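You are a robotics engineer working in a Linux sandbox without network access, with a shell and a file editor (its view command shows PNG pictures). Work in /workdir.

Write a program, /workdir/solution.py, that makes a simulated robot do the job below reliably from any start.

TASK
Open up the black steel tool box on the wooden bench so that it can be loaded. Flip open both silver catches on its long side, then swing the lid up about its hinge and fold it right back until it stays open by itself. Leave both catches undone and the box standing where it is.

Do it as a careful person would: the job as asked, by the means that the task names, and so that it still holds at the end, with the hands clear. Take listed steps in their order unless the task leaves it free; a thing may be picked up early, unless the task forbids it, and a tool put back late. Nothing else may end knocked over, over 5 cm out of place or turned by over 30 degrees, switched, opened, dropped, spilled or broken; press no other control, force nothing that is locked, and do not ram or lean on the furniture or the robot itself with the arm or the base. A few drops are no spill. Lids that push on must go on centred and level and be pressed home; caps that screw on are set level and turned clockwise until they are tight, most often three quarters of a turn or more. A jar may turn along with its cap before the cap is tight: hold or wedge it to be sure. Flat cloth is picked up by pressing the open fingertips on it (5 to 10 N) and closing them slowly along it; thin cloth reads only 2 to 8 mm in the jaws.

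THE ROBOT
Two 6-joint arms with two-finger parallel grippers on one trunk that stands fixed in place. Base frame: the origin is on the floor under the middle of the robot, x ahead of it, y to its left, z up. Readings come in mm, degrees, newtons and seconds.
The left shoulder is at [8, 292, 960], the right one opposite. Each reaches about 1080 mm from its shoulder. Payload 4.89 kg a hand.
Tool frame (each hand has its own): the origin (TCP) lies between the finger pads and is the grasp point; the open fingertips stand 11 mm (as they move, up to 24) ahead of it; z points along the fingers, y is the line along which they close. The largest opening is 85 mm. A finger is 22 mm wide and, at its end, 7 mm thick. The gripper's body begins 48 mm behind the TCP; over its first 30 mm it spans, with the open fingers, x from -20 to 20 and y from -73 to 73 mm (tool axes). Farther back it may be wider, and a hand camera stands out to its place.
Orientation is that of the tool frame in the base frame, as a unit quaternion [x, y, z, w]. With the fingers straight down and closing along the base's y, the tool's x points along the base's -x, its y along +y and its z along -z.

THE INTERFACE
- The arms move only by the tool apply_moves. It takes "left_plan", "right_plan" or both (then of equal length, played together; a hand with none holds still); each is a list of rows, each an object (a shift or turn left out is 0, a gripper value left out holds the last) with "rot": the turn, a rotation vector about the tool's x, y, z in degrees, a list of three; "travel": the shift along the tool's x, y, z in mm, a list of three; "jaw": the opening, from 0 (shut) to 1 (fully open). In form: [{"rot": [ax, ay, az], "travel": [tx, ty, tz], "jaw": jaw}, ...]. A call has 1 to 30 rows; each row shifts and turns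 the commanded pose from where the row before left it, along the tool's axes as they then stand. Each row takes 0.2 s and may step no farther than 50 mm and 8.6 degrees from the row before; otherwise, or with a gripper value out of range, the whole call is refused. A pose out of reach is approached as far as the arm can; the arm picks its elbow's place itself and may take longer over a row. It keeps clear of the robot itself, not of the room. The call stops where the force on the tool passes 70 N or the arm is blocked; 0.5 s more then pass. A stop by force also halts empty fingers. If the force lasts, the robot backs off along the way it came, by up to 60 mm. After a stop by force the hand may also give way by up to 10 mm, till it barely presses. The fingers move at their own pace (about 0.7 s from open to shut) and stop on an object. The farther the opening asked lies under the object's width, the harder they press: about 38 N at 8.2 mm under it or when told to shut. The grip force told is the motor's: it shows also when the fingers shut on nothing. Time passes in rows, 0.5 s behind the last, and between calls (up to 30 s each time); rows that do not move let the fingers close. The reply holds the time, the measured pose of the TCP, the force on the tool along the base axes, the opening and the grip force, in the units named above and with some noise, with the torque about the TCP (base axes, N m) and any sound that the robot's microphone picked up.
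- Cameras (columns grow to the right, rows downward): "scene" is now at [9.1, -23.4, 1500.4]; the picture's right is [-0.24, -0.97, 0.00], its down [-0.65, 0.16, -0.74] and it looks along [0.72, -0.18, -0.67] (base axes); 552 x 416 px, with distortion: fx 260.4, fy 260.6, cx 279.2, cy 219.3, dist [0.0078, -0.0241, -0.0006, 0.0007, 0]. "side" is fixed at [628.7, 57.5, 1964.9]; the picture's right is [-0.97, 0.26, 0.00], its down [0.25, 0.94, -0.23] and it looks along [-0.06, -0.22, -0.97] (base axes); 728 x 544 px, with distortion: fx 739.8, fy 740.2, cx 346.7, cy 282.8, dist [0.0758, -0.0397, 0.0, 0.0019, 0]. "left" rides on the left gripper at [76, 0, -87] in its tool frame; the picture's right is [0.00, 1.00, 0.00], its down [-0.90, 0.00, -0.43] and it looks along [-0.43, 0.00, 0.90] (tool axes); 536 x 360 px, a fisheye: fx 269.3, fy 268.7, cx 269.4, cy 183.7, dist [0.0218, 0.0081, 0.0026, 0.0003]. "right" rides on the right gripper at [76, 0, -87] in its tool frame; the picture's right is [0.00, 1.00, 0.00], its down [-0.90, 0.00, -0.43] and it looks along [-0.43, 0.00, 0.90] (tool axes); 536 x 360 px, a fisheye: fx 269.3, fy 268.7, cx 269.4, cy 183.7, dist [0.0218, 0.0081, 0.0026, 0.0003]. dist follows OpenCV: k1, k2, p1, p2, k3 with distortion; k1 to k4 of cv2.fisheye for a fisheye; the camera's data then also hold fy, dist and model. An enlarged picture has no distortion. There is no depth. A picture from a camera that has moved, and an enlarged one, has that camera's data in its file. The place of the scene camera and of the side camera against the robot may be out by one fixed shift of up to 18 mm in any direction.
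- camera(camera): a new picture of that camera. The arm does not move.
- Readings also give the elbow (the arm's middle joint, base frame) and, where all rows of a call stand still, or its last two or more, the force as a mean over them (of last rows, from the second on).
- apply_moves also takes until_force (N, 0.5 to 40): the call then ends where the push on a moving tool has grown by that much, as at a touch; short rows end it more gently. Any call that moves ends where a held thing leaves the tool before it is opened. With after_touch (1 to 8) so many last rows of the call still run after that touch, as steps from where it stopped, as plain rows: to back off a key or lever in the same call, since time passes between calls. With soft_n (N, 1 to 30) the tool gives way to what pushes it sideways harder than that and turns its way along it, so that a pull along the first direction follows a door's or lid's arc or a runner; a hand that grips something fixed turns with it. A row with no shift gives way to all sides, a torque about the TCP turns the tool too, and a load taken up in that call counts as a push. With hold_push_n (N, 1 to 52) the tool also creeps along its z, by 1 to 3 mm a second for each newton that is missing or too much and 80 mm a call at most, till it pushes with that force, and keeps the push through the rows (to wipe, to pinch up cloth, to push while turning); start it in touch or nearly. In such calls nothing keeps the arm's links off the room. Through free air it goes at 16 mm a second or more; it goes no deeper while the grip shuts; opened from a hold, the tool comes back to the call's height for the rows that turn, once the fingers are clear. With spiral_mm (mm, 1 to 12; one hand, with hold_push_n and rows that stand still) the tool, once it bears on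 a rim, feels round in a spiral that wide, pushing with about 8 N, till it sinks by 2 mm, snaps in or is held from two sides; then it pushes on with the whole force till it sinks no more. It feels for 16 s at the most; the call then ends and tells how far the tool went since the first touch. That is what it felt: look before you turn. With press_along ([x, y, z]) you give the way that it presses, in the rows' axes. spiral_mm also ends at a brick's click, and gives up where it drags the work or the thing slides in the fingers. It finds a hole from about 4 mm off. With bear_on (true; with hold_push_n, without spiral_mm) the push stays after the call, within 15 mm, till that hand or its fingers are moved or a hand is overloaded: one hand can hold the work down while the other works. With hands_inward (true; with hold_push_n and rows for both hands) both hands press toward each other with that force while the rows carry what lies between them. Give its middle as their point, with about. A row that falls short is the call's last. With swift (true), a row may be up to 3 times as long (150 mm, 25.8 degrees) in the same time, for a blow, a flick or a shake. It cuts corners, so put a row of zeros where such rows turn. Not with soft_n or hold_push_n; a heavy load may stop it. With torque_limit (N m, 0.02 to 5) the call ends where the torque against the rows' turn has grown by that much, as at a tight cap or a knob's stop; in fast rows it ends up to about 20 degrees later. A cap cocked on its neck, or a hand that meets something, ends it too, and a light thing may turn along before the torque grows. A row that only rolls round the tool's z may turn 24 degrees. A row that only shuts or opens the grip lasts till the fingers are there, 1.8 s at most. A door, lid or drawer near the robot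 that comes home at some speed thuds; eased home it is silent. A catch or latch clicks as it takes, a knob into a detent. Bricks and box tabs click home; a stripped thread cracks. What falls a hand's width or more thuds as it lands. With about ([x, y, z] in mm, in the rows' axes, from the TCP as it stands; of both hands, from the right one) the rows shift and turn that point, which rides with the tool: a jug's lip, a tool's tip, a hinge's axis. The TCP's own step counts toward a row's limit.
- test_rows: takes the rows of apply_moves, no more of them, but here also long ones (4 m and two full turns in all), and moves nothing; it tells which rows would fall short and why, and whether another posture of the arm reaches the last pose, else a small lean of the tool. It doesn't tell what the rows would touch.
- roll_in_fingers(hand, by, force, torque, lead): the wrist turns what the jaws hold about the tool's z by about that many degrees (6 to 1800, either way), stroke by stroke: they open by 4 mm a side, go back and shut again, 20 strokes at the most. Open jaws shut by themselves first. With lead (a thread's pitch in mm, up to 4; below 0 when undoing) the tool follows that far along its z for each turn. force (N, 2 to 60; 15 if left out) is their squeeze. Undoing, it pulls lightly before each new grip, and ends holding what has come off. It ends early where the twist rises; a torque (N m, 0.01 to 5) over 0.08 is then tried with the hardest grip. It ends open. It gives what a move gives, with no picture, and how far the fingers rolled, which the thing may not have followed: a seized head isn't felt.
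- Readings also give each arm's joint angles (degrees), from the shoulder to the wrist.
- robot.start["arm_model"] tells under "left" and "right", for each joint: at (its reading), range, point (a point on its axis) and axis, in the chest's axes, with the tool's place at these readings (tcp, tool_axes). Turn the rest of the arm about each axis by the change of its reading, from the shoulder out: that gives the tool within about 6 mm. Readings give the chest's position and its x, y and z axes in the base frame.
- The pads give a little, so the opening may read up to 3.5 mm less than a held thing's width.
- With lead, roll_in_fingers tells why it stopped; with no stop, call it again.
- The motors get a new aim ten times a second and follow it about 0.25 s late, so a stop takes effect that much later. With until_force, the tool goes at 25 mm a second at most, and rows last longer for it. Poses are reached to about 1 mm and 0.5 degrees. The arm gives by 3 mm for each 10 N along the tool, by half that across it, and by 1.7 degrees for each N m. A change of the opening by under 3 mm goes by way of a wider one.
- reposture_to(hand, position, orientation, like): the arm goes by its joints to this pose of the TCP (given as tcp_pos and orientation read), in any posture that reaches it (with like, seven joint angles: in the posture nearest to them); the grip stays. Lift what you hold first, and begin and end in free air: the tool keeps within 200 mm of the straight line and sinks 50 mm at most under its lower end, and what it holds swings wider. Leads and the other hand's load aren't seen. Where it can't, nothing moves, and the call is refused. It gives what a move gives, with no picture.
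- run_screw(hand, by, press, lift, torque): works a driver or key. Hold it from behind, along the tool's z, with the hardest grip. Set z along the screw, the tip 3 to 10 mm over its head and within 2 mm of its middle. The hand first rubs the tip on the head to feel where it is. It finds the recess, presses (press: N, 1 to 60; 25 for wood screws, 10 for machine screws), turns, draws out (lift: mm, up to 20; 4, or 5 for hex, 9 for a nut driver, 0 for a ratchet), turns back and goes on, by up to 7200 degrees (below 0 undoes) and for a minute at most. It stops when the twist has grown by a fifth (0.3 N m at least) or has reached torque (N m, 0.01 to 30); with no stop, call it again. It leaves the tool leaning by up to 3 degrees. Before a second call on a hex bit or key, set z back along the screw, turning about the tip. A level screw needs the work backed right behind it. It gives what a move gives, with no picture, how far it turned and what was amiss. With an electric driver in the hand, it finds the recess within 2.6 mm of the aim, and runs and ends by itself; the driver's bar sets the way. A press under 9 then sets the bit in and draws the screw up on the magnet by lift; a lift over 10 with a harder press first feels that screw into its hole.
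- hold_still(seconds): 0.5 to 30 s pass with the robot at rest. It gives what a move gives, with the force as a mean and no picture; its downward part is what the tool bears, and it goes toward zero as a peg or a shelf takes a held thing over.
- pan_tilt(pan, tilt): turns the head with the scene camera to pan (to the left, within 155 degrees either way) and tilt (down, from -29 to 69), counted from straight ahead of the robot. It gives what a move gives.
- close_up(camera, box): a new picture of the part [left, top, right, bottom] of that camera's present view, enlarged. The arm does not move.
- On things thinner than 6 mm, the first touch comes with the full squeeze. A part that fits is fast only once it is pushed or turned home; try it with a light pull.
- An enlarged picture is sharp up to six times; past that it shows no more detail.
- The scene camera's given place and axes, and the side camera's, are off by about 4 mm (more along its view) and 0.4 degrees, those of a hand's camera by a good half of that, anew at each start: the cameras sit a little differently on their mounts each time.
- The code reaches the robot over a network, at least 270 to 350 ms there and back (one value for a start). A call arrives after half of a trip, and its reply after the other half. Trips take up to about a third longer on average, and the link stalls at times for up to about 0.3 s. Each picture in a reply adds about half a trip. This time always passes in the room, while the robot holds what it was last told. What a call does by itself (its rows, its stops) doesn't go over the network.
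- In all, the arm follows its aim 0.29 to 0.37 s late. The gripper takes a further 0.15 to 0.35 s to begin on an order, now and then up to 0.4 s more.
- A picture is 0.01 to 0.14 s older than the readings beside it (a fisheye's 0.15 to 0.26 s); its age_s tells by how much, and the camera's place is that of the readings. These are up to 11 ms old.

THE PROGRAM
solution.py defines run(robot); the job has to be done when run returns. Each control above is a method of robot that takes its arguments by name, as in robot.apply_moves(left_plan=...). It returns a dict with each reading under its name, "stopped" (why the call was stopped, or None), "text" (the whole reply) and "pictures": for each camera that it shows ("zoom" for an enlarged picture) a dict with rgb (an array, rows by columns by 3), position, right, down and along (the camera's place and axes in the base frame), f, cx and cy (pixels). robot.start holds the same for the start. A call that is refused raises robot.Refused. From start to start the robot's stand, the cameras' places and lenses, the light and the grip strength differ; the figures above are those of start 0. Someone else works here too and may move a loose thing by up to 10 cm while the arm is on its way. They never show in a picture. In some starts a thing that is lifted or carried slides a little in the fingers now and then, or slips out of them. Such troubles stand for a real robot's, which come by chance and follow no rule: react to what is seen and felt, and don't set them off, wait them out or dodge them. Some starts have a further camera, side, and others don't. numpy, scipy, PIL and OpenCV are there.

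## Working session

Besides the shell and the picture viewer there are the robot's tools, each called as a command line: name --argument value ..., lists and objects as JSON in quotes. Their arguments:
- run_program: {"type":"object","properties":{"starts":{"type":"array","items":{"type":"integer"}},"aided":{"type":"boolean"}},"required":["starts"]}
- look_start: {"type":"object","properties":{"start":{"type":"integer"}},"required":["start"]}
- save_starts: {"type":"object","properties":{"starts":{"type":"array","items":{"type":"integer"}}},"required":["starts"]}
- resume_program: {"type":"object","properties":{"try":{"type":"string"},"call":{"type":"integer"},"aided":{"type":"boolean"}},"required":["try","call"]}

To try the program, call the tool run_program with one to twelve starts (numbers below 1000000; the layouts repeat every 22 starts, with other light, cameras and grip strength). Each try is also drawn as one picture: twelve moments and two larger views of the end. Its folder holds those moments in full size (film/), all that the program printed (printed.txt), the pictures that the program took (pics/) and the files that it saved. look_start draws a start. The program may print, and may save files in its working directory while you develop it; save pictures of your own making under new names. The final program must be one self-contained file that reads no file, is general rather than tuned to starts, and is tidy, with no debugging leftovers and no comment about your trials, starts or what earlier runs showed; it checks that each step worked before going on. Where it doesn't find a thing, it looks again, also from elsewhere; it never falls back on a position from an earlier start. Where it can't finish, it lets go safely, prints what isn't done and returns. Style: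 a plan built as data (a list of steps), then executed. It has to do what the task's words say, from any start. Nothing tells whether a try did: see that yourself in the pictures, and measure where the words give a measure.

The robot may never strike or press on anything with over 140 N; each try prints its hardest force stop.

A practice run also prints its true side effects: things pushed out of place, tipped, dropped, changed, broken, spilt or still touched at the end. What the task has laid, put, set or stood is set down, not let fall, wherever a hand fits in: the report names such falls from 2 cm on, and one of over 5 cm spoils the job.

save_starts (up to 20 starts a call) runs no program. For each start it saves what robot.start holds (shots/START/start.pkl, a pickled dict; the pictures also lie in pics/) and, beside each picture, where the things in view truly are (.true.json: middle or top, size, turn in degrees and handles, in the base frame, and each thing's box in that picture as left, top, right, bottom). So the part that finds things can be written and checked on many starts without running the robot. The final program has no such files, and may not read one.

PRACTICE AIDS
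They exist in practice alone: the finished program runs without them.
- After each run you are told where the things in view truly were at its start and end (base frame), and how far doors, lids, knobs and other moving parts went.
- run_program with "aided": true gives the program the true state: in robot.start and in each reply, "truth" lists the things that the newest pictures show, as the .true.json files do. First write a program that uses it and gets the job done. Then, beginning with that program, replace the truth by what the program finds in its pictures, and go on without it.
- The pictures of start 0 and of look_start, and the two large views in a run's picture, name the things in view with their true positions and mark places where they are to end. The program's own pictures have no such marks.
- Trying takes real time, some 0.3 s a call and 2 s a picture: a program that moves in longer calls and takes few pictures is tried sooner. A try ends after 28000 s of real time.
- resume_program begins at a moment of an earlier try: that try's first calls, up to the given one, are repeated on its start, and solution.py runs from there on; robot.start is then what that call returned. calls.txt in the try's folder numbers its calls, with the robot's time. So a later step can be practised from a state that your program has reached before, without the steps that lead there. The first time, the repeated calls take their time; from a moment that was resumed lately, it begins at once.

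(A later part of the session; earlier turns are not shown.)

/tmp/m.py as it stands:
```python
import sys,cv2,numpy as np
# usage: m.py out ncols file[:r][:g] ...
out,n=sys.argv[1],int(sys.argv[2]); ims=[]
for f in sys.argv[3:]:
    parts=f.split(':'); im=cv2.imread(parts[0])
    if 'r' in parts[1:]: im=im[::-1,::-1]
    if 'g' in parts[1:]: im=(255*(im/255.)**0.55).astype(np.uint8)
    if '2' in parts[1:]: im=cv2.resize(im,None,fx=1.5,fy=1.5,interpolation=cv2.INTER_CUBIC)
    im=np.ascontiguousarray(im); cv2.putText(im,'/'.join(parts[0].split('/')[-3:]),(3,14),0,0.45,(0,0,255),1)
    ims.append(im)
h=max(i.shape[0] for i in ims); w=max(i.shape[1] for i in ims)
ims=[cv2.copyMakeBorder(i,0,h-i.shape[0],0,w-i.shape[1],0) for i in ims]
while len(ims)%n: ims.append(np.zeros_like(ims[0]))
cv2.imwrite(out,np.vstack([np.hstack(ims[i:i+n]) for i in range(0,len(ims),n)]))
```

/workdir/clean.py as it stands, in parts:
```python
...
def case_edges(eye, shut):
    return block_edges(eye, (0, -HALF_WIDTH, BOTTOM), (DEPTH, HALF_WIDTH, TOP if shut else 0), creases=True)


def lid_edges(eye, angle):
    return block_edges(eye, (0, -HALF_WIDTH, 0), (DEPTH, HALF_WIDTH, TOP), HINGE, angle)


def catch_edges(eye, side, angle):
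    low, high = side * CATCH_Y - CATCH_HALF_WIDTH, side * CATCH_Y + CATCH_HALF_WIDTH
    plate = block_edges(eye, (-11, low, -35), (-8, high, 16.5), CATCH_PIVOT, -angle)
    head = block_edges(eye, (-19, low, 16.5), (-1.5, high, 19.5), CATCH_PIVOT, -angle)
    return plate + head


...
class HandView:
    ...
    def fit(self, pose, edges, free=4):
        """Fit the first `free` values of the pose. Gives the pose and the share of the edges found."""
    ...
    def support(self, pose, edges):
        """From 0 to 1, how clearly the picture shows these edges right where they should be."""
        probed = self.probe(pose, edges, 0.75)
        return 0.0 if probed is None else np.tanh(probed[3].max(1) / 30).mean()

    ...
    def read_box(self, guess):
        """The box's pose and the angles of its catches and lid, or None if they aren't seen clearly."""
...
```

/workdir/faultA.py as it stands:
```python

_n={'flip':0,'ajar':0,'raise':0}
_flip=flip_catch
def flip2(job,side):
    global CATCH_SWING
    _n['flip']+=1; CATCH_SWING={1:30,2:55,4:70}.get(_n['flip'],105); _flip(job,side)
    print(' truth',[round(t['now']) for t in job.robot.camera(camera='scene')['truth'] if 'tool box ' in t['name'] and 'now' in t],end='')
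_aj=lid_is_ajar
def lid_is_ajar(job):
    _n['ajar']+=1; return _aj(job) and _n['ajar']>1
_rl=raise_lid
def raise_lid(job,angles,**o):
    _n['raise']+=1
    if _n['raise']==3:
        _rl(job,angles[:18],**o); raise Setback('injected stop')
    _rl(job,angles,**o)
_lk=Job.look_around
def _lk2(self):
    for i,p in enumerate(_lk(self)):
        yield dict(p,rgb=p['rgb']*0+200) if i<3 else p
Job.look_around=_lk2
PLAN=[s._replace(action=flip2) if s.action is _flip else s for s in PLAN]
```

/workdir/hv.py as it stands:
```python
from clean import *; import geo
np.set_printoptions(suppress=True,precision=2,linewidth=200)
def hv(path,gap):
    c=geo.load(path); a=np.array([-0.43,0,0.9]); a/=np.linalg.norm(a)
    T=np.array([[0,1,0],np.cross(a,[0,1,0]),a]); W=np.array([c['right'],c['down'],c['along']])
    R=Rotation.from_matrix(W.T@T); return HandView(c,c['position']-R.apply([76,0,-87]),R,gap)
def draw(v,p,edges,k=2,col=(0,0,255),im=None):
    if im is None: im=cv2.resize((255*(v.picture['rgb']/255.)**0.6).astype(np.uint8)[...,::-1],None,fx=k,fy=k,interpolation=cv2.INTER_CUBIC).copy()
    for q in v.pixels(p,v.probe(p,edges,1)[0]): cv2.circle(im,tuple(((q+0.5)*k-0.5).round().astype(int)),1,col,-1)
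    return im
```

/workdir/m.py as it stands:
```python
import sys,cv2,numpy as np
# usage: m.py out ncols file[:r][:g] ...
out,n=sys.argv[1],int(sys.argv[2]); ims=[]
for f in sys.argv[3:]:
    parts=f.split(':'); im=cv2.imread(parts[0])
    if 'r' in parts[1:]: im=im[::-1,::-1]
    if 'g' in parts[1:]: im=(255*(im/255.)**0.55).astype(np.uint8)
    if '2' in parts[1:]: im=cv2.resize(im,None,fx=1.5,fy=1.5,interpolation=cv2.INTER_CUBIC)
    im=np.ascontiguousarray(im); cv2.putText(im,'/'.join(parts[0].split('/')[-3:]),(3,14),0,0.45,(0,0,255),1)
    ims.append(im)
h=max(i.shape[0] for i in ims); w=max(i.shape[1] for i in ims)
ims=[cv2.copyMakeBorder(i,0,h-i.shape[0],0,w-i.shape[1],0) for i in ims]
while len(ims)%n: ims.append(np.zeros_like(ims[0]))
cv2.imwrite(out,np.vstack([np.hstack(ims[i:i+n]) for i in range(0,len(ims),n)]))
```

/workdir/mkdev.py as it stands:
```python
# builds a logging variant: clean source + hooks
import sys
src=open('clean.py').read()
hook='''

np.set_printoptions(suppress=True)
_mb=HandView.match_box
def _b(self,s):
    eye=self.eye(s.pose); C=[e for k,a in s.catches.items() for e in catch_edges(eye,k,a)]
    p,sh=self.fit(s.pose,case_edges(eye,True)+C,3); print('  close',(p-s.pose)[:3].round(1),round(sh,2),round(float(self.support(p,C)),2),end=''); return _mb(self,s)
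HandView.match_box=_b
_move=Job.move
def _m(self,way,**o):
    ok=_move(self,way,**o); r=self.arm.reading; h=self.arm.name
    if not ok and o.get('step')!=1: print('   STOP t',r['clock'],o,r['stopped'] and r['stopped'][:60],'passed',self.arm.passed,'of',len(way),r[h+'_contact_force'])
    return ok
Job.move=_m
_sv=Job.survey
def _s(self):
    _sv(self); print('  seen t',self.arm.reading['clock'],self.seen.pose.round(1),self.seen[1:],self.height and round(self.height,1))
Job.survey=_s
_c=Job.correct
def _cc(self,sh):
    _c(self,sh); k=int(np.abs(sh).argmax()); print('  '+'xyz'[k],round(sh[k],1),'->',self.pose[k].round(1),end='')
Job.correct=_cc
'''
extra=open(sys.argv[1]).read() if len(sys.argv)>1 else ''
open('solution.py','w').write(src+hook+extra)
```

```bash
cd /workdir && python3 m.py v/a.png 3 $(for d in runs/017_start2*; do echo $(ls $d/pics/*.png | tail -1):r; done) && cat > t9.py <<'EOF'
from hv import *; import glob,re,sys
rows=[]; close=[]
for d in sorted(sum((glob.glob(a) for a in sys.argv[1:]),[])):
    P=[p for p in sorted(glob.glob(d+'/pics/*.png')) if not p.split('/')[-1].startswith('000')]
    s=None
    for p,kind in zip(P,'ss'+'cs'*2+'lus'):
        v=hv(p,{'s':0,'c':60,'l':22,'u':9}[kind])
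        if kind=='s':
            s=v.read_box(np.r_[v.tcp+[146,0,-272],0]); eye=v.eye(s.pose)
            rows.append((v.fit(s.pose,case_edges(eye,s.lid<10))[1],min(max(v.support(s.pose,catch_edges(eye,k,a)) for a in range(0,101,5)) for k in (1,-1)),v.support(s.pose,lid_edges(eye,s.lid))))
        elif kind!='u':
            eye=v.eye(s.pose); C=[e for k,a in s.catches.items() for e in catch_edges(eye,k,a)]
            q,sh=v.fit(s.pose,case_edges(eye,True)+C,3); close.append((sh,v.support(q,C),-np.linalg.norm(q-s.pose)))
print('survey min share/catch/lid (need .7/.45/.45)',np.min(rows,0),len(rows)); print('close min share/support/-shift (need .55/.55/-14)',np.min(close,0),len(close))
EOF
python3 t9.py 'runs/017_start2*' && python3 mkdev.py faultA.py && python3 -c "import solution"
```

```text
survey min share/catch/lid (need .7/.45/.45) [0.89 0.55 0.64] 60
close min share/support/-shift (need .55/.55/-14) [ 0.68  0.74 -8.97] 36
```

View /workdir/v/a.png

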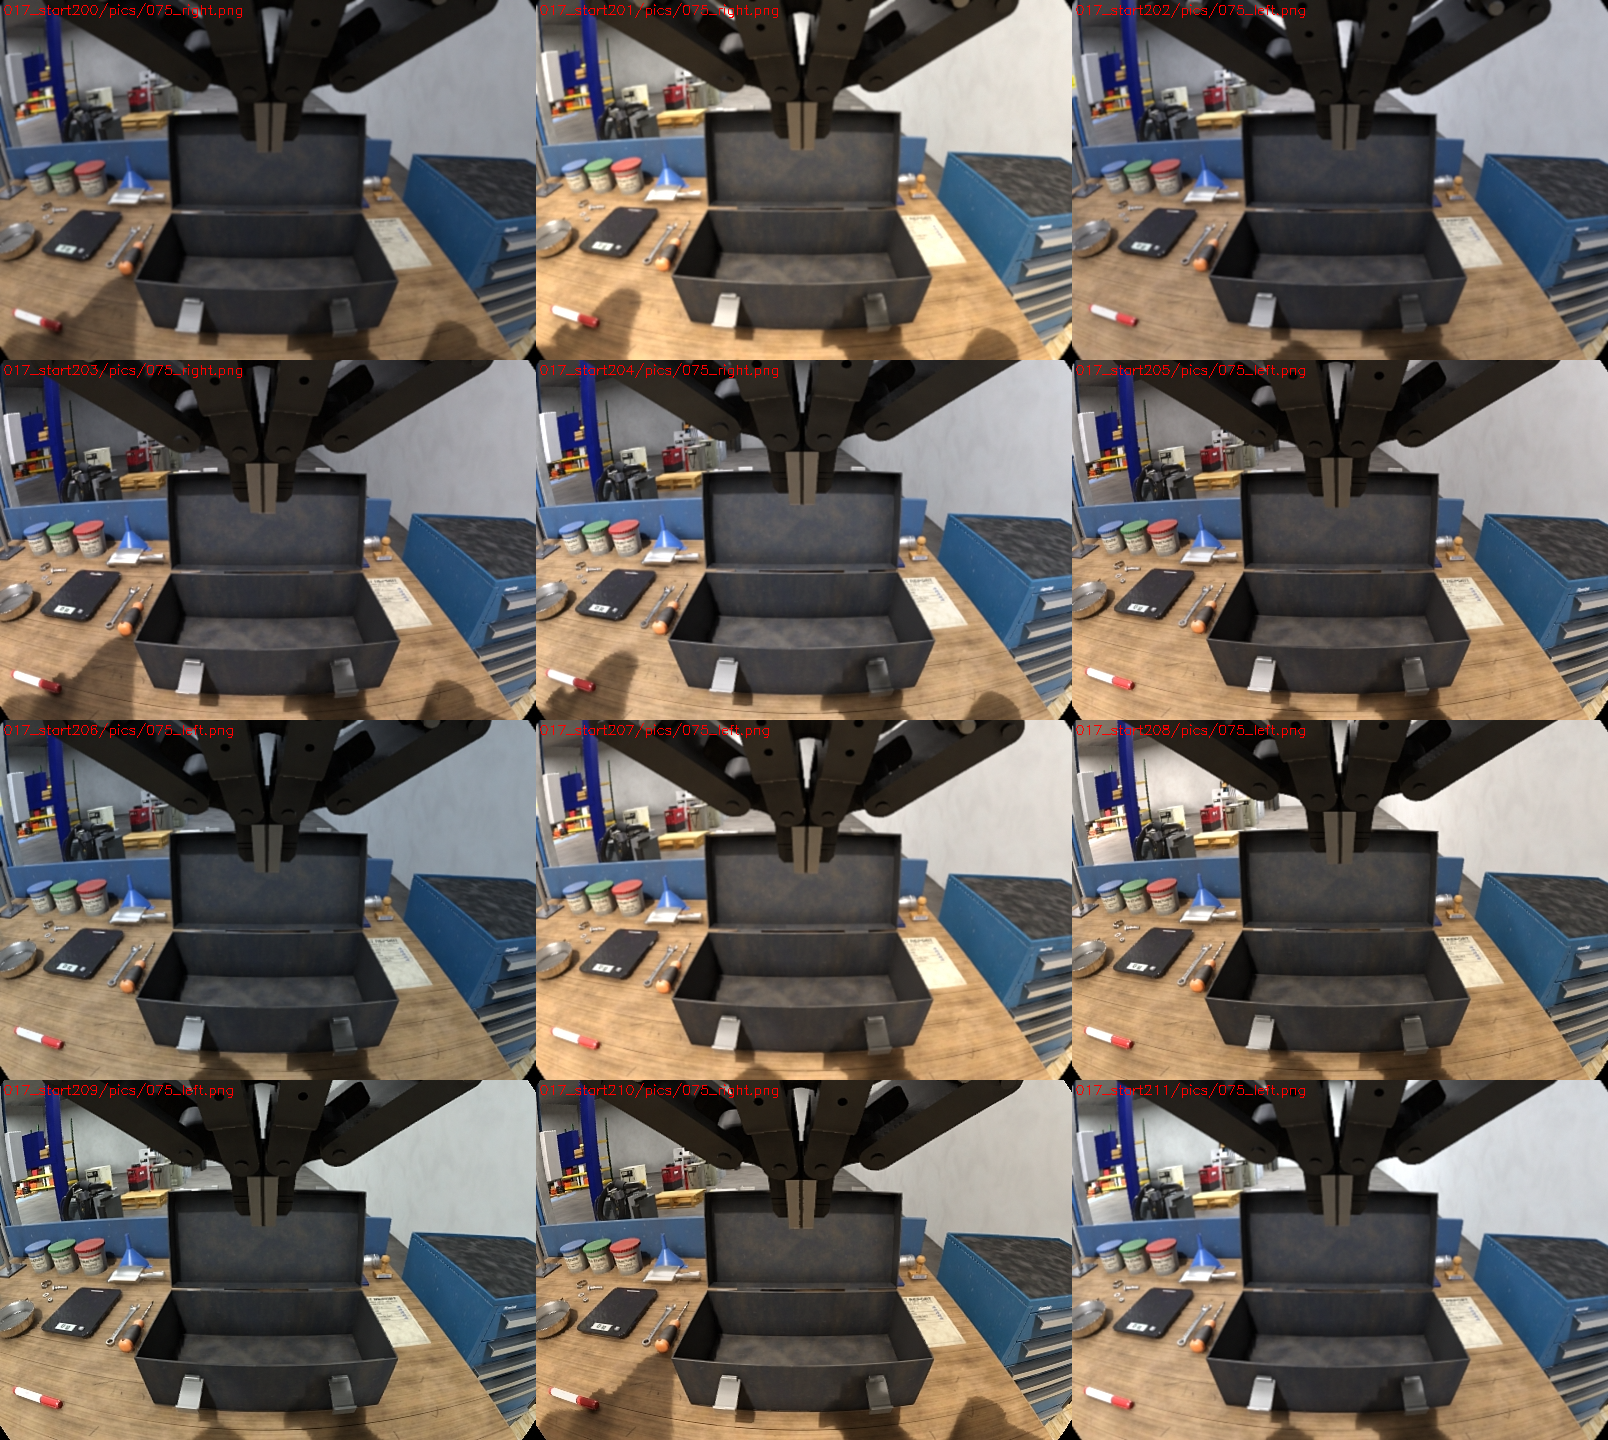

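```bash
cd /workdir && ls && wc -l clean.py && cat clean.py
```

```text
aided.py
clean.py
data.py
faultA.py
faultB.py
faultC.py
geo.py
hv.py
kin.py
lib_dev.py
m.py
mkdev.py
pics
runs
shots
show.py
solution.py
start0
t1.py
t2.py
t3.py
t4.py
t5.py
t6.py
t7.py
t8.py
t9.py
v
vis.py
645 clean.py
"""Open the tool box: flip both catches open, then fold the lid right back.

Lengths are in mm and angles in degrees. The box's frame has its origin in the middle of the seam
between lid and case, on the side with the catches; x points into the box, y to the left and z up.
A pose of the box is (x, y, z, yaw) in the base frame. A waypoint is (TCP, orientation, jaw gap).
"""
import itertools
from collections import namedtuple

import cv2
import numpy as np
from scipy.spatial.transform import Rotation

X, Y, Z = np.eye(3)
LEFT, RIGHT = 1, -1

# The tool box, in its own frame.
DEPTH, HALF_WIDTH, BOTTOM, TOP = 200.0, 200.0, -123.0, 43.0
CROWN = 44.0  # the lid's top, inside its rounded edges
HINGE = np.array([202.0, 0.0, 0.0])
LIP_RADIUS, LIP_UNDERSIDE, LIP_TOP = 214.0, 5.5, 8.5
CATCH_Y, CATCH_HALF_WIDTH, HEAD_HALF_WIDTH = 110.0, 16.0, 17.0
CATCH_PIVOT = np.array([-4.0, 0.0, -31.0])
CATCH_GRIP = np.array([-5.5, 0.0, 37.0])  # from the pivot, with the catch shut
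CATCH_SWING = 105  # a little past its stop, since the catch lags behind the fingers
CATCH_SHUT, CATCH_UNDONE, LID_SHUT, LID_BACK = 10, 80, 8, 98  # bounds on the angles seen

# The gripper.
FULL_GAP, FINGER_HALF_WIDTH, FINGER_THICKNESS = 85.0, 11.0, 7.0
ASTRIDE_GAP, PINCH_GAP = 60.0, 28.5  # on either side of a catch, and pinching it lightly
FEEL_GAP, CAGE_GAP, WIDE_GAP = 22.0, 9.0, 28.0  # above and below the lid's lip
LIP_TILT, LIP_SLANT = 76.0, 25.0  # the tilt keeps the forearm off the bench
TOUCH_LEAD = 0.8  # how far a fingertip seems to be past the face that it touches

# Where to look: a range of poses for the box, and places in its frame for the hand with its camera.
WORKSPACE = (680, 0, 970, 0), (330, 550, 180, 35)
HEAD_POSES = [(0, 40), (30, 40), (-30, 40), (0, 55), (0, 25)]
LOOKOUTS = np.array([(-146, 0, 272), (-146, 0, 272), (-190, 0, 320), (-160, 70, 300), (-160, -70, 300)], float)


class Setback(Exception):
    """A step can't go on as planned."""


# ---------------------------------------------------------------- geometry

def pitch(angle):
    return Rotation.from_euler("y", angle, degrees=True)


def yaw(angle):
    return Rotation.from_euler("z", angle, degrees=True)


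def tilted(angle):
    """The tool's orientation with the fingers swung forward from straight down."""
    return pitch(180 - angle)


def tip_reach(gap):
    """How far the fingertips stand ahead of the TCP at this gap."""
    return np.sqrt(57.1 ** 2 - (gap / 2 - 4.9) ** 2) - 32.9


def to_base(pose, points):
    """Points of the box's frame in the base frame, for one pose or for an array of poses."""
    pose = np.asarray(pose, float)
    x0, y0, z0, angle = pose if pose.ndim == 1 else pose.T[..., None]
    x, y, z = np.asarray(points, float).T
    c, s = np.cos(np.radians(angle)), np.sin(np.radians(angle))
    return np.stack([x0 + c * x - s * y, y0 + s * x + c * y, z0 + z], -1)


def to_box(pose, points):
    return yaw(-pose[3]).apply(np.asarray(points, float) - pose[:3])


def shifted(waypoint, shift):
    return (waypoint[0] + shift, *waypoint[1:])


def at_catch(side, angle, gap):
    """The fingertips on either side of the head of a catch that stands at this angle."""
    turn = tilted(10 + angle / 2)
    head = CATCH_PIVOT + side * CATCH_Y * Y + pitch(-angle).apply(CATCH_GRIP)
    return head - turn.apply([-2.5, 0, 21.5]), turn, gap


def at_lip(hand, angle, lean, gap, depth, behind=False):
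    """One finger below the lip and one above it, with the lid at this angle.

    The fingers lean by `lean` against the lid's front and reach `depth` past the lip's edge.
    The lower finger bears the lip, or the upper one if the lid is held from `behind`.
    """
    frame = tilted(lean - angle)
    ahead, up = frame.apply(Z), frame.apply(-X)

    def on_lid(radius, height):
        return HINGE + pitch(angle).apply([-radius, hand * 15, height])

    if behind:
        tips = on_lid(LIP_RADIUS, LIP_TOP) + depth * ahead - gap / 2 * up
    elif lean < 90:
        tips = on_lid(LIP_RADIUS, LIP_UNDERSIDE) + depth * ahead + gap / 2 * up
    else:
        tips = on_lid(LIP_RADIUS - depth, LIP_UNDERSIDE) + gap / 2 * up
    slant = np.radians(LIP_SLANT)
    lead = tip_reach(gap) * np.cos(slant) + FINGER_HALF_WIDTH * np.sin(slant)
    return tips - lead * ahead, frame * yaw(-hand * 90) * pitch(LIP_SLANT), gap


def raising_way(hand, angles):
    """The lower finger carries the lid up to just past its point of balance."""
    return [at_lip(hand, a, np.interp(a, [0, 25, 50, 83], [LIP_TILT, 90, 90, 100]), CAGE_GAP,
                   np.interp(a, [50, 65], [7, 9.5])) for a in angles]


def resting_way(hand):
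    """The upper finger takes the lid over and lets it down against its stop."""
    stages = [(85, 101, 15), (85.5, 102, 21), (86, 103, WIDE_GAP), (86.5, 104, WIDE_GAP)]
    stages += [(a, np.interp(a, [87, 106], [104, 140]), WIDE_GAP) for a in range(87, 107)]
    return [at_lip(hand, angle, lean, gap, 8.5, behind=True) for angle, lean, gap in stages]


# ---------------------------------------------------------------- vision

def project(picture, points):
    """The pixels at which points of the base frame appear."""
    axes = np.array([picture["right"], picture["down"], picture["along"]], float)
    x, y, z = np.moveaxis((points - np.asarray(picture["position"])) @ axes.T, -1, 0)
    k = np.zeros(5) if picture.get("dist") is None else picture["dist"]
    if picture.get("model") == "fisheye":
        r = np.hypot(x, y) + 1e-9
        t = np.arctan2(r, z)
        scale = t * np.polyval([k[3], k[2], k[1], k[0], 1], t * t) / r
        u, v = x * scale, y * scale
    else:
        a, b = x / np.maximum(z, 1), y / np.maximum(z, 1)
        r2 = np.minimum(a * a + b * b, 3)
        scale = np.polyval([k[4], k[1], k[0], 1], r2)
        u = a * scale + 2 * k[2] * a * b + k[3] * (r2 + 2 * a * a)
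        v = b * scale + 2 * k[3] * a * b + k[2] * (r2 + 2 * b * b)
    return np.stack([picture["cx"] + picture["f"] * u, picture["cy"] + picture.get("fy", picture["f"]) * v], -1)


def sample(image, pixels, outside=0.0):
    pixels = np.clip(pixels, -1e4, 1e4).astype(np.float32)
    return cv2.remap(image, pixels[..., 0], pixels[..., 1], cv2.INTER_LINEAR, borderValue=(outside,) * 3)


def steel_map(rgb):
    """From 0 to 1, how much each pixel looks like black steel: colourless and not bright."""
    smooth = cv2.GaussianBlur(rgb.astype(np.float32), (0, 0), 1.0) + 10
    warmth, light = np.log(smooth[..., 0] / smooth[..., 2]), smooth.mean(2)
    greyish = warmth[np.abs(warmth - 0.08) < 0.28]
    cast = np.median(greyish) if greyish.size else 0.0
    dark = np.clip(5 * (1.1 - light / np.percentile(light, 85)), 0, 1)
    return (np.exp(-((warmth - cast) / 0.25) ** 2) * dark).astype(np.float32)


def outline(margin):
    """Points that lie by this margin outside the shut box's outline, seen from the front and above."""
    out, back = 0.7 * max(margin, 0), 1.4 * min(margin, 0)
    points = []
    for y in np.linspace(-0.85, 0.85, 6) * HALF_WIDTH:
        points += [(-out, y, BOTTOM - out - back), (DEPTH + out + back, y, TOP + out)]
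    for y in (HALF_WIDTH + margin, -HALF_WIDTH - margin):
        points += [(x, y, TOP) for x in np.linspace(0.15, 0.8, 3) * DEPTH]
        points += [(0, y, z) for z in np.linspace(0.75 * BOTTOM, 0.5 * TOP, 3)]
    return points


def search_box(picture, centre, spread):
    """The rough pose at which the box's outline has steel inside and none outside, with its score."""
    steel = steel_map(picture["rgb"])
    inside, outside = outline(-7) + outline(-25) + outline(-60), outline(7) + outline(25)
    low, high = np.subtract(centre, spread), np.add(centre, spread)
    random = np.random.default_rng(0)
    poses = random.uniform(low, high, (20000, 4))
    for jitter in (30, 20, 14, 10, 7, 5, 3, 0):
        scores = (sample(steel, project(picture, to_base(poses, inside))).mean(1)
                  - sample(steel, project(picture, to_base(poses, outside)), 0.5).mean(1))
        best = poses[np.argsort(-scores)[:40]]
        variants = np.repeat(best, 50, 0) + jitter * random.normal(0, [1, 1, 1, 0.2], (2000, 4))
        poses = np.clip(np.vstack([best, variants]), low, high)
    return best[0], scores.max()


def block_edges(eye, low, high, pivot=HINGE, angle=0.0, creases=False):
    """The outline of a block turned about y at the pivot; with creases, all edges that the eye sees."""
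    turn, bounds = pitch(angle), np.array([low, high], float)
    eye = turn.inv().apply(eye - pivot) + pivot
    facing = np.array([eye < bounds[0], eye > bounds[1]], int)
    edges = []
    for axis, i, j in itertools.product(range(3), (0, 1), (0, 1)):
        a, b = (axis + 1) % 3, (axis + 2) % 3
        faces_seen = facing[i, a] + facing[j, b]
        if faces_seen == 1 or (creases and faces_seen == 2):
            ends = bounds.copy()
            ends[:, a], ends[:, b] = bounds[i, a], bounds[j, b]
            edges.append(turn.apply(ends - pivot) + pivot)
    return edges


def case_edges(eye, shut):
    return block_edges(eye, (0, -HALF_WIDTH, BOTTOM), (DEPTH, HALF_WIDTH, TOP if shut else 0), creases=True)


def lid_edges(eye, angle):
    return block_edges(eye, (0, -HALF_WIDTH, 0), (DEPTH, HALF_WIDTH, TOP), HINGE, angle)


def catch_edges(eye, side, angle):
    low, high = side * CATCH_Y - CATCH_HALF_WIDTH, side * CATCH_Y + CATCH_HALF_WIDTH
    plate = block_edges(eye, (-11, low, -35), (-8, high, 16.5), CATCH_PIVOT, -angle)
    head = block_edges(eye, (-19, low, 16.5), (-1.5, high, 19.5), CATCH_PIVOT, -angle)
    return plate + head


Sighting = namedtuple("Sighting", "pose catches lid")


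class HandView:
    """A picture from a hand's camera, to be matched with the edges of the box."""

    def __init__(self, picture, tcp, turn, gap):
        self.picture, self.tcp, self.turn, self.gap = picture, tcp, turn, gap
        rgb = picture["rgb"].astype(np.float32)
        self.image = cv2.GaussianBlur(rgb * (100 / max(float(np.percentile(rgb, 70)), 1)), (0, 0), 0.7)

    def eye(self, pose):
        return to_box(pose, self.picture["position"])

    def pixels(self, pose, points):
        return project(self.picture, to_base(pose, points))

    def visible(self, pose, points):
        """Which points lie within the picture and not behind the gripper."""
        eye = self.turn.inv().apply(self.picture["position"] - self.tcp)
        rays = self.turn.inv().apply(to_base(pose, points) - self.tcp) - eye
        part = (FINGER_HALF_WIDTH + 1 - eye[0]) / np.minimum(rays[:, 0], -1e-6)
        y, z = np.abs(eye[1] + part * rays[:, 1]), eye[2] + part * rays[:, 2]
        fingers = (y > 0.36 * self.gap - 3) & (z < np.interp(y - self.gap / 2, [10, 13, 28, 70], [28, 0, -8, -48]))
        pixels, size = self.pixels(pose, points), np.array(self.image.shape[1::-1])
        return np.all((pixels > 10) & (pixels < size - 10), axis=1) & ~((fingers | (z < -44)) & (part < 1.2))

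    def probe(self, pose, edges, reach):
        """Points along the edges, their normals in the picture, and the contrast at steps along those."""
        points, directions = [], []
        for a, b in edges:
            length = np.linalg.norm(b - a)
            count = min(int(length / 4), 30)
            points += [a + (b - a) * (i + 0.5) / count for i in range(count)]
            directions += [(b - a) / length] * count
        seen = self.visible(pose, points)
        if seen.sum() < 8:
            return None
        points, directions = np.array(points)[seen], np.array(directions)[seen]
        pixels = self.pixels(pose, points)
        tangents = self.pixels(pose, points + directions) - pixels
        normals = tangents[:, ::-1] * (1, -1) / (np.linalg.norm(tangents, axis=1, keepdims=True) + 1e-9)
        steps = np.arange(-reach - 1, reach + 1.01, 0.25)
        profiles = sample(self.image, pixels[:, None] + steps[:, None] * normals[:, None])
        return points, normals, steps[4:-4], np.linalg.norm(profiles[:, 8:] - profiles[:, :-8], axis=2)

    def fit(self, pose, edges, free=4):
        """Fit the first `free` values of the pose. Gives the pose and the share of the edges found."""
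        pose, moves = np.array(pose, float), np.eye(4)[:free]
        for reach in (12, 9, 6, 4, 3, 2.5, 2.5):
            probed = self.probe(pose, edges, reach)
            if probed is None:
                return pose, 0.0
            points, normals, steps, contrast = probed
            offsets = steps[np.argmax(contrast * (1 - 0.3 * (steps / reach) ** 2), axis=1)]
            strengths, pixels = contrast.max(1), self.pixels(pose, points)
            slopes = np.stack([((self.pixels(pose + 0.1 * move, points) - pixels) * normals).sum(1) / 0.1
                               for move in moves], 1)
            change = np.zeros(free)
            for _ in range(6):
                misses = (offsets - slopes @ change) / (reach / 4)
                weighted = slopes.T * np.minimum(strengths / 30, 1) / (1 + misses ** 2) ** 2
                change = np.linalg.solve(weighted @ slopes + 0.05 * np.eye(free), weighted @ offsets)
            pose += change @ moves
        return pose, np.mean((np.abs(offsets - slopes @ change) < 1.5) & (strengths > 10))

    def support(self, pose, edges):
        """From 0 to 1, how clearly the picture shows these edges right where they should be."""
        probed = self.probe(pose, edges, 0.75)
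        return 0.0 if probed is None else np.tanh(probed[3].max(1) / 30).mean()

    def brightness(self, pose, points):
        points = np.array(points, float)
        points = points[self.visible(pose, points)]
        return np.median(sample(self.image, self.pixels(pose, points)[None])) if len(points) else np.nan

    def read_box(self, guess):
        """The box's pose and the angles of its catches and lid, or None if they aren't seen clearly."""
        starts = guess, search_box(self.picture, guess, (150, 150, 60, 30))[0]
        fits = [self.fit(start, case_edges(self.eye(start), shut)) for start in starts for shut in (True, False)]
        pose, share = max(fits, key=lambda fit: fit[1])
        eye = self.eye(pose)
        lid = max((self.support(pose, lid_edges(eye, a)), a) for a in range(0, 112, 3))
        catches = {side: max((self.support(pose, catch_edges(eye, side, a)), a) for a in range(0, 101, 5))
                   for side in (LEFT, RIGHT)}
        if share < 0.7 or min(lid, *catches.values())[0] < 0.45:
            return None
        return Sighting(pose, {side: a if a > CATCH_SHUT else 0 for side, (_, a) in catches.items()}, lid[1])

    def match_box(self, sighting):
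        """The shut box's pose in a close view, or None if that doesn't agree with the sighting."""
        eye = self.eye(sighting.pose)
        catches = [edge for side, angle in sighting.catches.items() for edge in catch_edges(eye, side, angle)]
        pose, share = self.fit(sighting.pose, case_edges(eye, shut=True) + catches, free=3)
        agrees = min(share, self.support(pose, catches)) > 0.55 and np.linalg.norm(pose - sighting.pose) < 14
        return pose if agrees else None


# ---------------------------------------------------------------- motion

class Arm:
    """One arm. It keeps track of its commanded pose, since the rows of a call are relative to that."""

    def __init__(self, robot, name):
        self.robot, self.name, self.reading = robot, name, robot.start
        self.tcp, self.turn = self.measured()
        self.passed = 0

    def measured(self):
        return (np.array(self.reading[self.name + "_tcp_pos"], float),
                Rotation.from_quat(self.reading[self.name + "_orientation"]))

    def gap(self):
        return self.reading[self.name + "_finger_gap"]

    def send(self, rows, **options):
        self.reading = self.robot.apply_moves(**{self.name + "_plan": rows}, **options)
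        return self.reading["stopped"]

    def set_gap(self, gap):
        self.send([{"jaw": gap / FULL_GAP}])

    def move(self, way, step=30, settle=2, **options):
        """Go through the waypoints. Gives False if stopped; `passed` counts the waypoints reached."""
        rows, trace = [], []
        tcp, turn = self.tcp, self.turn
        for index, (target, target_turn, gap) in enumerate(way):
            shift, swing = target - tcp, (turn.inv() * target_turn).as_rotvec(degrees=True)
            count = int(np.ceil(max(np.linalg.norm(shift) / step, np.linalg.norm(swing) / 7, 1e-6)))
            for _ in range(count):
                rows.append({"travel": turn.inv().apply(shift / count).tolist(),
                             "rot": (swing / count).tolist(), "jaw": gap / FULL_GAP})
                trace.append([(tcp + part * shift / count,
                               turn * Rotation.from_rotvec(part * swing / count, degrees=True), index)
                              for part in np.linspace(0, 1, 11)])
                tcp, turn, _ = trace[-1][-1]
        rows += [{"travel": [0, 0, 0]}] * settle
        trace += [[(tcp, turn, len(way))]] * settle
        for first in range(0, len(rows), 30):
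            stopped = self.send(rows[first:first + 30], **options)
            if stopped:
                here = self.measured()[0]
                self.tcp, self.turn, self.passed = min(itertools.chain(*trace[first:first + 30]),
                                                       key=lambda point: np.linalg.norm(point[0] - here))
                if "measured one" in stopped:
                    self.tcp, self.turn = self.measured()
                return False
            self.tcp, self.turn, _ = trace[first:first + 30][-1][-1]
        self.passed = len(way)
        if np.linalg.norm(self.measured()[0] - self.tcp) > 8:
            self.tcp, self.turn = self.measured()
            return False
        return True

    def fingertips(self):
        """The corners of both fingertips in the base frame, the upper finger last."""
        tcp, turn = self.measured()
        half, ahead = self.gap() / 2, tip_reach(self.gap())
        fingers = [tcp + turn.apply([(x, side * y, ahead) for x in (-FINGER_HALF_WIDTH, FINGER_HALF_WIDTH)
                                     for y in (half, half + FINGER_THICKNESS)]) for side in (1, -1)]
        return sorted(fingers, key=lambda corners: corners[:, 2].mean())

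    def look(self):
        picture = self.robot.camera(camera=self.name)["pictures"][self.name]
        return HandView(picture, *self.measured(), self.gap())


class Job:
    """What is known about the box, and the moves of the working hand in the box's frame."""

    def __init__(self, robot):
        self.robot = robot
        self.arms = {LEFT: Arm(robot, "left"), RIGHT: Arm(robot, "right")}
        self.hand = None  # the hand that does the work
        self.pose = self.height = None  # the box's place, as seen and then corrected by touch
        self.first_seen = self.seen = None  # the first and the latest sighting
        self.doubted = None  # a pose that a close view didn't bear out
        self.way_out = []  # waypoints that take the hand safely off the box
        self.room_pictures = self.look_around()

    @property
    def arm(self):
        return self.arms[self.hand]

    def park(self, hand):
        if not self.arms[hand].move([(np.array([370.0, hand * 380, 1320]), tilted(0), FULL_GAP)], step=45):
            raise Setback("a hand didn't get out of the way")

    def look_around(self):
        """Pictures of the bench in one direction after another, each taken only when it is asked for."""
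        pictures = self.robot.start["pictures"]
        yield pictures["scene"]
        for pan, tilt in HEAD_POSES:
            for hand in self.arms:
                self.park(hand)
            self.robot.pan_tilt(pan=pan, tilt=tilt)
            yield self.robot.camera(camera="scene")["pictures"]["scene"]
        if "side" in pictures:
            yield self.robot.camera(camera="side")["pictures"]["side"]

    def sighting(self):
        if self.seen is None:
            raise Setback("the box isn't in sight")
        return self.seen

    def here(self, gap):
        return to_box(self.pose, self.arm.tcp), yaw(-self.pose[3]) * self.arm.turn, gap

    def move(self, way, **options):
        return self.arm.move([(to_base(self.pose, tcp), yaw(self.pose[3]) * turn, gap) for tcp, turn, gap in way],
                             **options)

    def go(self, way, **options):
        if not self.move(way, **options):
            raise Setback("the hand was stopped on its way")

    def withdraw(self):
        """Let go and leave the box by the way that the last action has left for it."""
        if not self.way_out:
            return
        if abs(self.way_out[0][2] - self.arm.gap()) > 3:
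            self.arm.set_gap(self.way_out[0][2])
        out = self.move(self.way_out, step=15, settle=0)
        self.way_out = self.way_out[self.arm.passed:]
        if not out:
            raise Setback("the hand was stopped as it withdrew")

    def survey(self):
        """Withdraw and look at the whole box from above, and again from elsewhere if it isn't seen clearly."""
        self.seen = None
        self.withdraw()
        for lookout in LOOKOUTS:
            self.go([(lookout, tilted(40), 0)], settle=3)
            sighting = self.arm.look().read_box(self.pose)
            if sighting:
                off_centre = np.linalg.norm(sighting.pose[:3] - self.pose[:3])
                self.pose, self.seen = sighting.pose.copy(), sighting
                self.first_seen = self.first_seen or sighting
                if self.height is not None:
                    self.pose[2] = self.height
                if off_centre < 40:
                    return
        raise Setback("the box isn't seen clearly")

    def approach(self, hover):
        """Come down in front of the box and make sure that it hasn't been moved meanwhile.

        Gives its pose as seen from close by. A doubt about it is settled by the next survey.
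        """
        above = shifted(hover, (-30, 0, 70))
        self.go([above], settle=0)
        self.way_out = [above]
        self.go([hover], step=5, until_force=6)
        pose = self.arm.look().match_box(self.sighting())
        if pose is None and (self.doubted is None or np.linalg.norm(self.doubted - self.pose) > 5):
            self.doubted = self.pose.copy()
            raise Setback("the box seems to have moved")
        self.way_out = [hover, above]
        return self.pose if pose is None else pose

    def touch(self, shift, gap):
        """Creep along the shift until a finger touches. Gives the fingertips' corners in the box's frame."""
        if self.move([shifted(self.here(gap), shift)], step=1, settle=0, until_force=2.5):
            raise Setback("the fingers felt nothing where the box should be")
        return [to_box(self.pose, corners) for corners in self.arm.fingertips()]

    def correct(self, shift):
        self.pose[:3] = to_base(self.pose, shift)

    def feel_front(self, waypoint):
        """Correct the pose by touching the box's front, from a waypoint that is 15 mm short of it."""
        self.go([waypoint], step=5, settle=1, until_force=4)
        self.correct((np.max(self.touch(30 * X, waypoint[2]), axis=(0, 1))[0] - TOUCH_LEAD) * X)


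# ---------------------------------------------------------------- actions and their checks

def find_box(job):
    for picture in job.room_pictures:
        pose, score = search_box(picture, *WORKSPACE)
        if score > 0.55:
            job.pose, job.hand = pose, LEFT if pose[1] > 0 else RIGHT
            job.park(-job.hand)
            return
    raise Setback("no tool box is in sight")


def feel_height(job):
    """Touch the top of the lid, between its front edge and the handle."""
    job.sighting()
    on_top = np.array([40, 0, CROWN]) - tip_reach(0) * tilted(10).apply(Z), tilted(10), 0
    job.way_out = [shifted(on_top, 60 * Z)]
    job.go(job.way_out, settle=0)
    job.go([shifted(on_top, 16 * Z)], step=5, settle=1, until_force=4)
    job.height = job.pose[2] + np.min(job.touch(-30 * Z, 0), axis=(0, 1))[2] - TOUCH_LEAD - CROWN


def flip_catch(job, side):
    """Pinch the head of the catch and swing it down about its pivot."""
    angle = job.sighting().catches[side]
    astride = at_catch(side, 0, ASTRIDE_GAP)
    job.pose[:2] = job.approach(shifted(astride, (-75, 0, 10)))[:2]
    job.feel_front(shifted(astride, -14 * X))
    job.go([shifted(astride, -X), shifted(at_catch(side, angle, ASTRIDE_GAP), -X)], step=5, settle=1)
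    flank = np.mean(job.touch(26 * Y, ASTRIDE_GAP), axis=(0, 1))[1] - job.arm.gap() / 2 - TOUCH_LEAD
    job.correct((flank + HEAD_HALF_WIDTH - side * CATCH_Y) * Y)
    job.go([shifted(at_catch(side, angle, ASTRIDE_GAP), -X)], step=5, settle=1)
    job.arm.set_gap(PINCH_GAP)
    if job.arm.gap() < PINCH_GAP + 1.5:
        raise Setback("the catch isn't between the fingers")
    arc = [at_catch(side, a, PINCH_GAP) for a in range(angle + 5, CATCH_SWING + 1, 5)]
    job.move(arc, step=6, until_force=14)
    job.way_out.insert(0, shifted(job.here(ASTRIDE_GAP), (-35, 0, 30)))


def hook_lip(job):
    """Feel for the lid's front and the top of its lip, then take the lip loosely between the fingers."""
    astride = shifted(at_lip(job.hand, 0, LIP_TILT, FEEL_GAP, 0), -10 * Z)
    job.approach(shifted(astride, (-70, 0, 70)))
    job.go([shifted(astride, -30 * X)], step=5, settle=0, until_force=4)
    job.way_out.insert(0, shifted(astride, -30 * X))
    job.feel_front(shifted(astride, -10 * X))
    job.go([shifted(job.here(FEEL_GAP), -3 * X)])
    job.correct((job.touch(-18 * Z, FEEL_GAP)[1][:, 2].min() - TOUCH_LEAD - LIP_TOP) * Z)
    job.go([shifted(job.here(FEEL_GAP), 5 * Z)], settle=0)
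    cage = shifted(raising_way(job.hand, [0])[0], -2 * Z)
    job.go([cage], settle=3)
    job.way_out = [cage, shifted(cage, -25 * X)] + job.way_out[1:]


def raise_lid(job, angles, **options):
    """Carry the lid up. The way out lowers it again along the same arc."""
    way = raising_way(job.hand, angles)
    arrived = job.move(way, **options)
    job.way_out = way[:job.arm.passed][::-1] + job.way_out
    if not arrived:
        raise Setback("the lid doesn't give")


def lid_is_ajar(job):
    """Whether the dark inside of the box shows where the front of the shut lid would be."""
    view, across = job.arm.look(), np.linspace(-160, 160, 33)
    opening = view.brightness(job.pose, [(0, y, z) for y in across for z in (15, 25, 35)])
    case = view.brightness(job.pose, [(0, y, z) for y in across for z in (-20, -50, -80)])
    return opening < 0.6 * case


def fold_lid(job):
    """Lift the lid by its lip, swing it over its hinge and ease it down against its stop."""
    if job.sighting().lid > LID_SHUT:
        raise Setback("the lid stands half open")
    hook_lip(job)
    raise_lid(job, range(2, 17, 2), step=10, until_force=7)
    if not lid_is_ajar(job):
        raise Setback("the lid didn't come up with the fingers")
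    raise_lid(job, np.linspace(18, 83, 28), step=12, until_force=15)
    job.move(resting_way(job.hand), step=8)
    clear = shifted(job.here(WIDE_GAP), -60 * tilted(34).apply(Z))
    job.way_out = [clear, (np.array([-50.0, 0, 300]), clear[1], 0)]


def box_found(job):
    return job.seen is not None


def height_known(job):
    return job.height is not None


def catch_undone(job, side):
    return box_found(job) and job.seen.catches[side] >= CATCH_UNDONE


def lid_folded_back(job):
    return box_found(job) and job.seen.lid >= LID_BACK


def box_in_place(job):
    if not box_found(job):
        return False
    change = job.seen.pose - job.first_seen.pose
    return np.linalg.norm(change[:2]) < 30 and abs(change[3]) < 10


# ---------------------------------------------------------------- the plan

Step = namedtuple("Step", "goal action check arguments tries")

PLAN = [
    Step("find the tool box", find_box, box_found, (), 5),
    Step("feel how high the box stands", feel_height, height_known, (), 3),
    Step("flip open the left catch", flip_catch, catch_undone, (LEFT,), 4),
    Step("flip open the right catch", flip_catch, catch_undone, (RIGHT,), 4),
    Step("fold the lid right back", fold_lid, lid_folded_back, (), 4),
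    Step("leave the box standing where it was", None, box_in_place, (), 0),
]


def attempt(job, step, action, *arguments):
    try:
        action(*arguments)
    except (Setback, job.robot.Refused) as trouble:
        print(f"Trying to {step.goal}: {trouble}.")


def carry_out(job, step):
    """Act, let go and look at the result, until the step's check holds or its tries are used up."""
    for _ in range(step.tries):
        if step.check(job, *step.arguments):
            break
        attempt(job, step, step.action, job, *step.arguments)
        if job.pose is not None:
            attempt(job, step, job.survey)
    return step.check(job, *step.arguments)


def run(robot):
    job = Job(robot)
    for step in PLAN:
        if not carry_out(job, step):
            break
    undone = [step.goal for step in PLAN if not step.check(job, *step.arguments)]
    if undone:
        print("Not done, or not seen to be done: " + "; ".join(undone) + ".")
    else:
        print("Both catches are undone and the lid stands open.")
```

```bash
cd /workdir && cat mkdev.py && cat faultA.py && ls runs | tail -20
```

```text
# builds a logging variant: clean source + hooks
import sys
src=open('clean.py').read()
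hook='''

np.set_printoptions(suppress=True)
_mb=HandView.match_box
def _b(self,s):
    eye=self.eye(s.pose); C=[e for k,a in s.catches.items() for e in catch_edges(eye,k,a)]
    p,sh=self.fit(s.pose,case_edges(eye,True)+C,3); print('  close',(p-s.pose)[:3].round(1),round(sh,2),round(float(self.support(p,C)),2),end=''); return _mb(self,s)
HandView.match_box=_b
_move=Job.move
def _m(self,way,**o):
    ok=_move(self,way,**o); r=self.arm.reading; h=self.arm.name
    if not ok and o.get('step')!=1: print('   STOP t',r['clock'],o,r['stopped'] and r['stopped'][:60],'passed',self.arm.passed,'of',len(way),r[h+'_contact_force'])
    return ok
Job.move=_m
_sv=Job.survey
def _s(self):
    _sv(self); print('  seen t',self.arm.reading['clock'],self.seen.pose.round(1),self.seen[1:],self.height and round(self.height,1))
Job.survey=_s
_c=Job.correct
def _cc(self,sh):
    _c(self,sh); k=int(np.abs(sh).argmax()); print('  '+'xyz'[k],round(sh[k],1),'->',self.pose[k].round(1),end='')
Job.correct=_cc
'''
extra=open(sys.argv[1]).read() if len(sys.argv)>1 else ''
open('solution.py','w').write(src+hook+extra)

_n={'flip':0,'ajar':0,'raise':0}
_flip=flip_catch
def flip2(job,side):
    global CATCH_SWING
    _n['flip']+=1; CATCH_SWING={1:30,2:55,4:70}.get(_n['flip'],105); _flip(job,side)
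    print(' truth',[round(t['now']) for t in job.robot.camera(camera='scene')['truth'] if 'tool box ' in t['name'] and 'now' in t],end='')
_aj=lid_is_ajar
def lid_is_ajar(job):
    _n['ajar']+=1; return _aj(job) and _n['ajar']>1
_rl=raise_lid
def raise_lid(job,angles,**o):
    _n['raise']+=1
    if _n['raise']==3:
        _rl(job,angles[:18],**o); raise Setback('injected stop')
    _rl(job,angles,**o)
_lk=Job.look_around
def _lk2(self):
    for i,p in enumerate(_lk(self)):
        yield dict(p,rgb=p['rgb']*0+200) if i<3 else p
Job.look_around=_lk2
PLAN=[s._replace(action=flip2) if s.action is _flip else s for s in PLAN]
013_start1
013_start103
014_start0
014_start1
015_start0
015_start1
016_start0
016_start1
017_start200
017_start201
017_start202
017_start203
017_start204
017_start205
017_start206
017_start207
017_start208
017_start209
017_start210
017_start211
```

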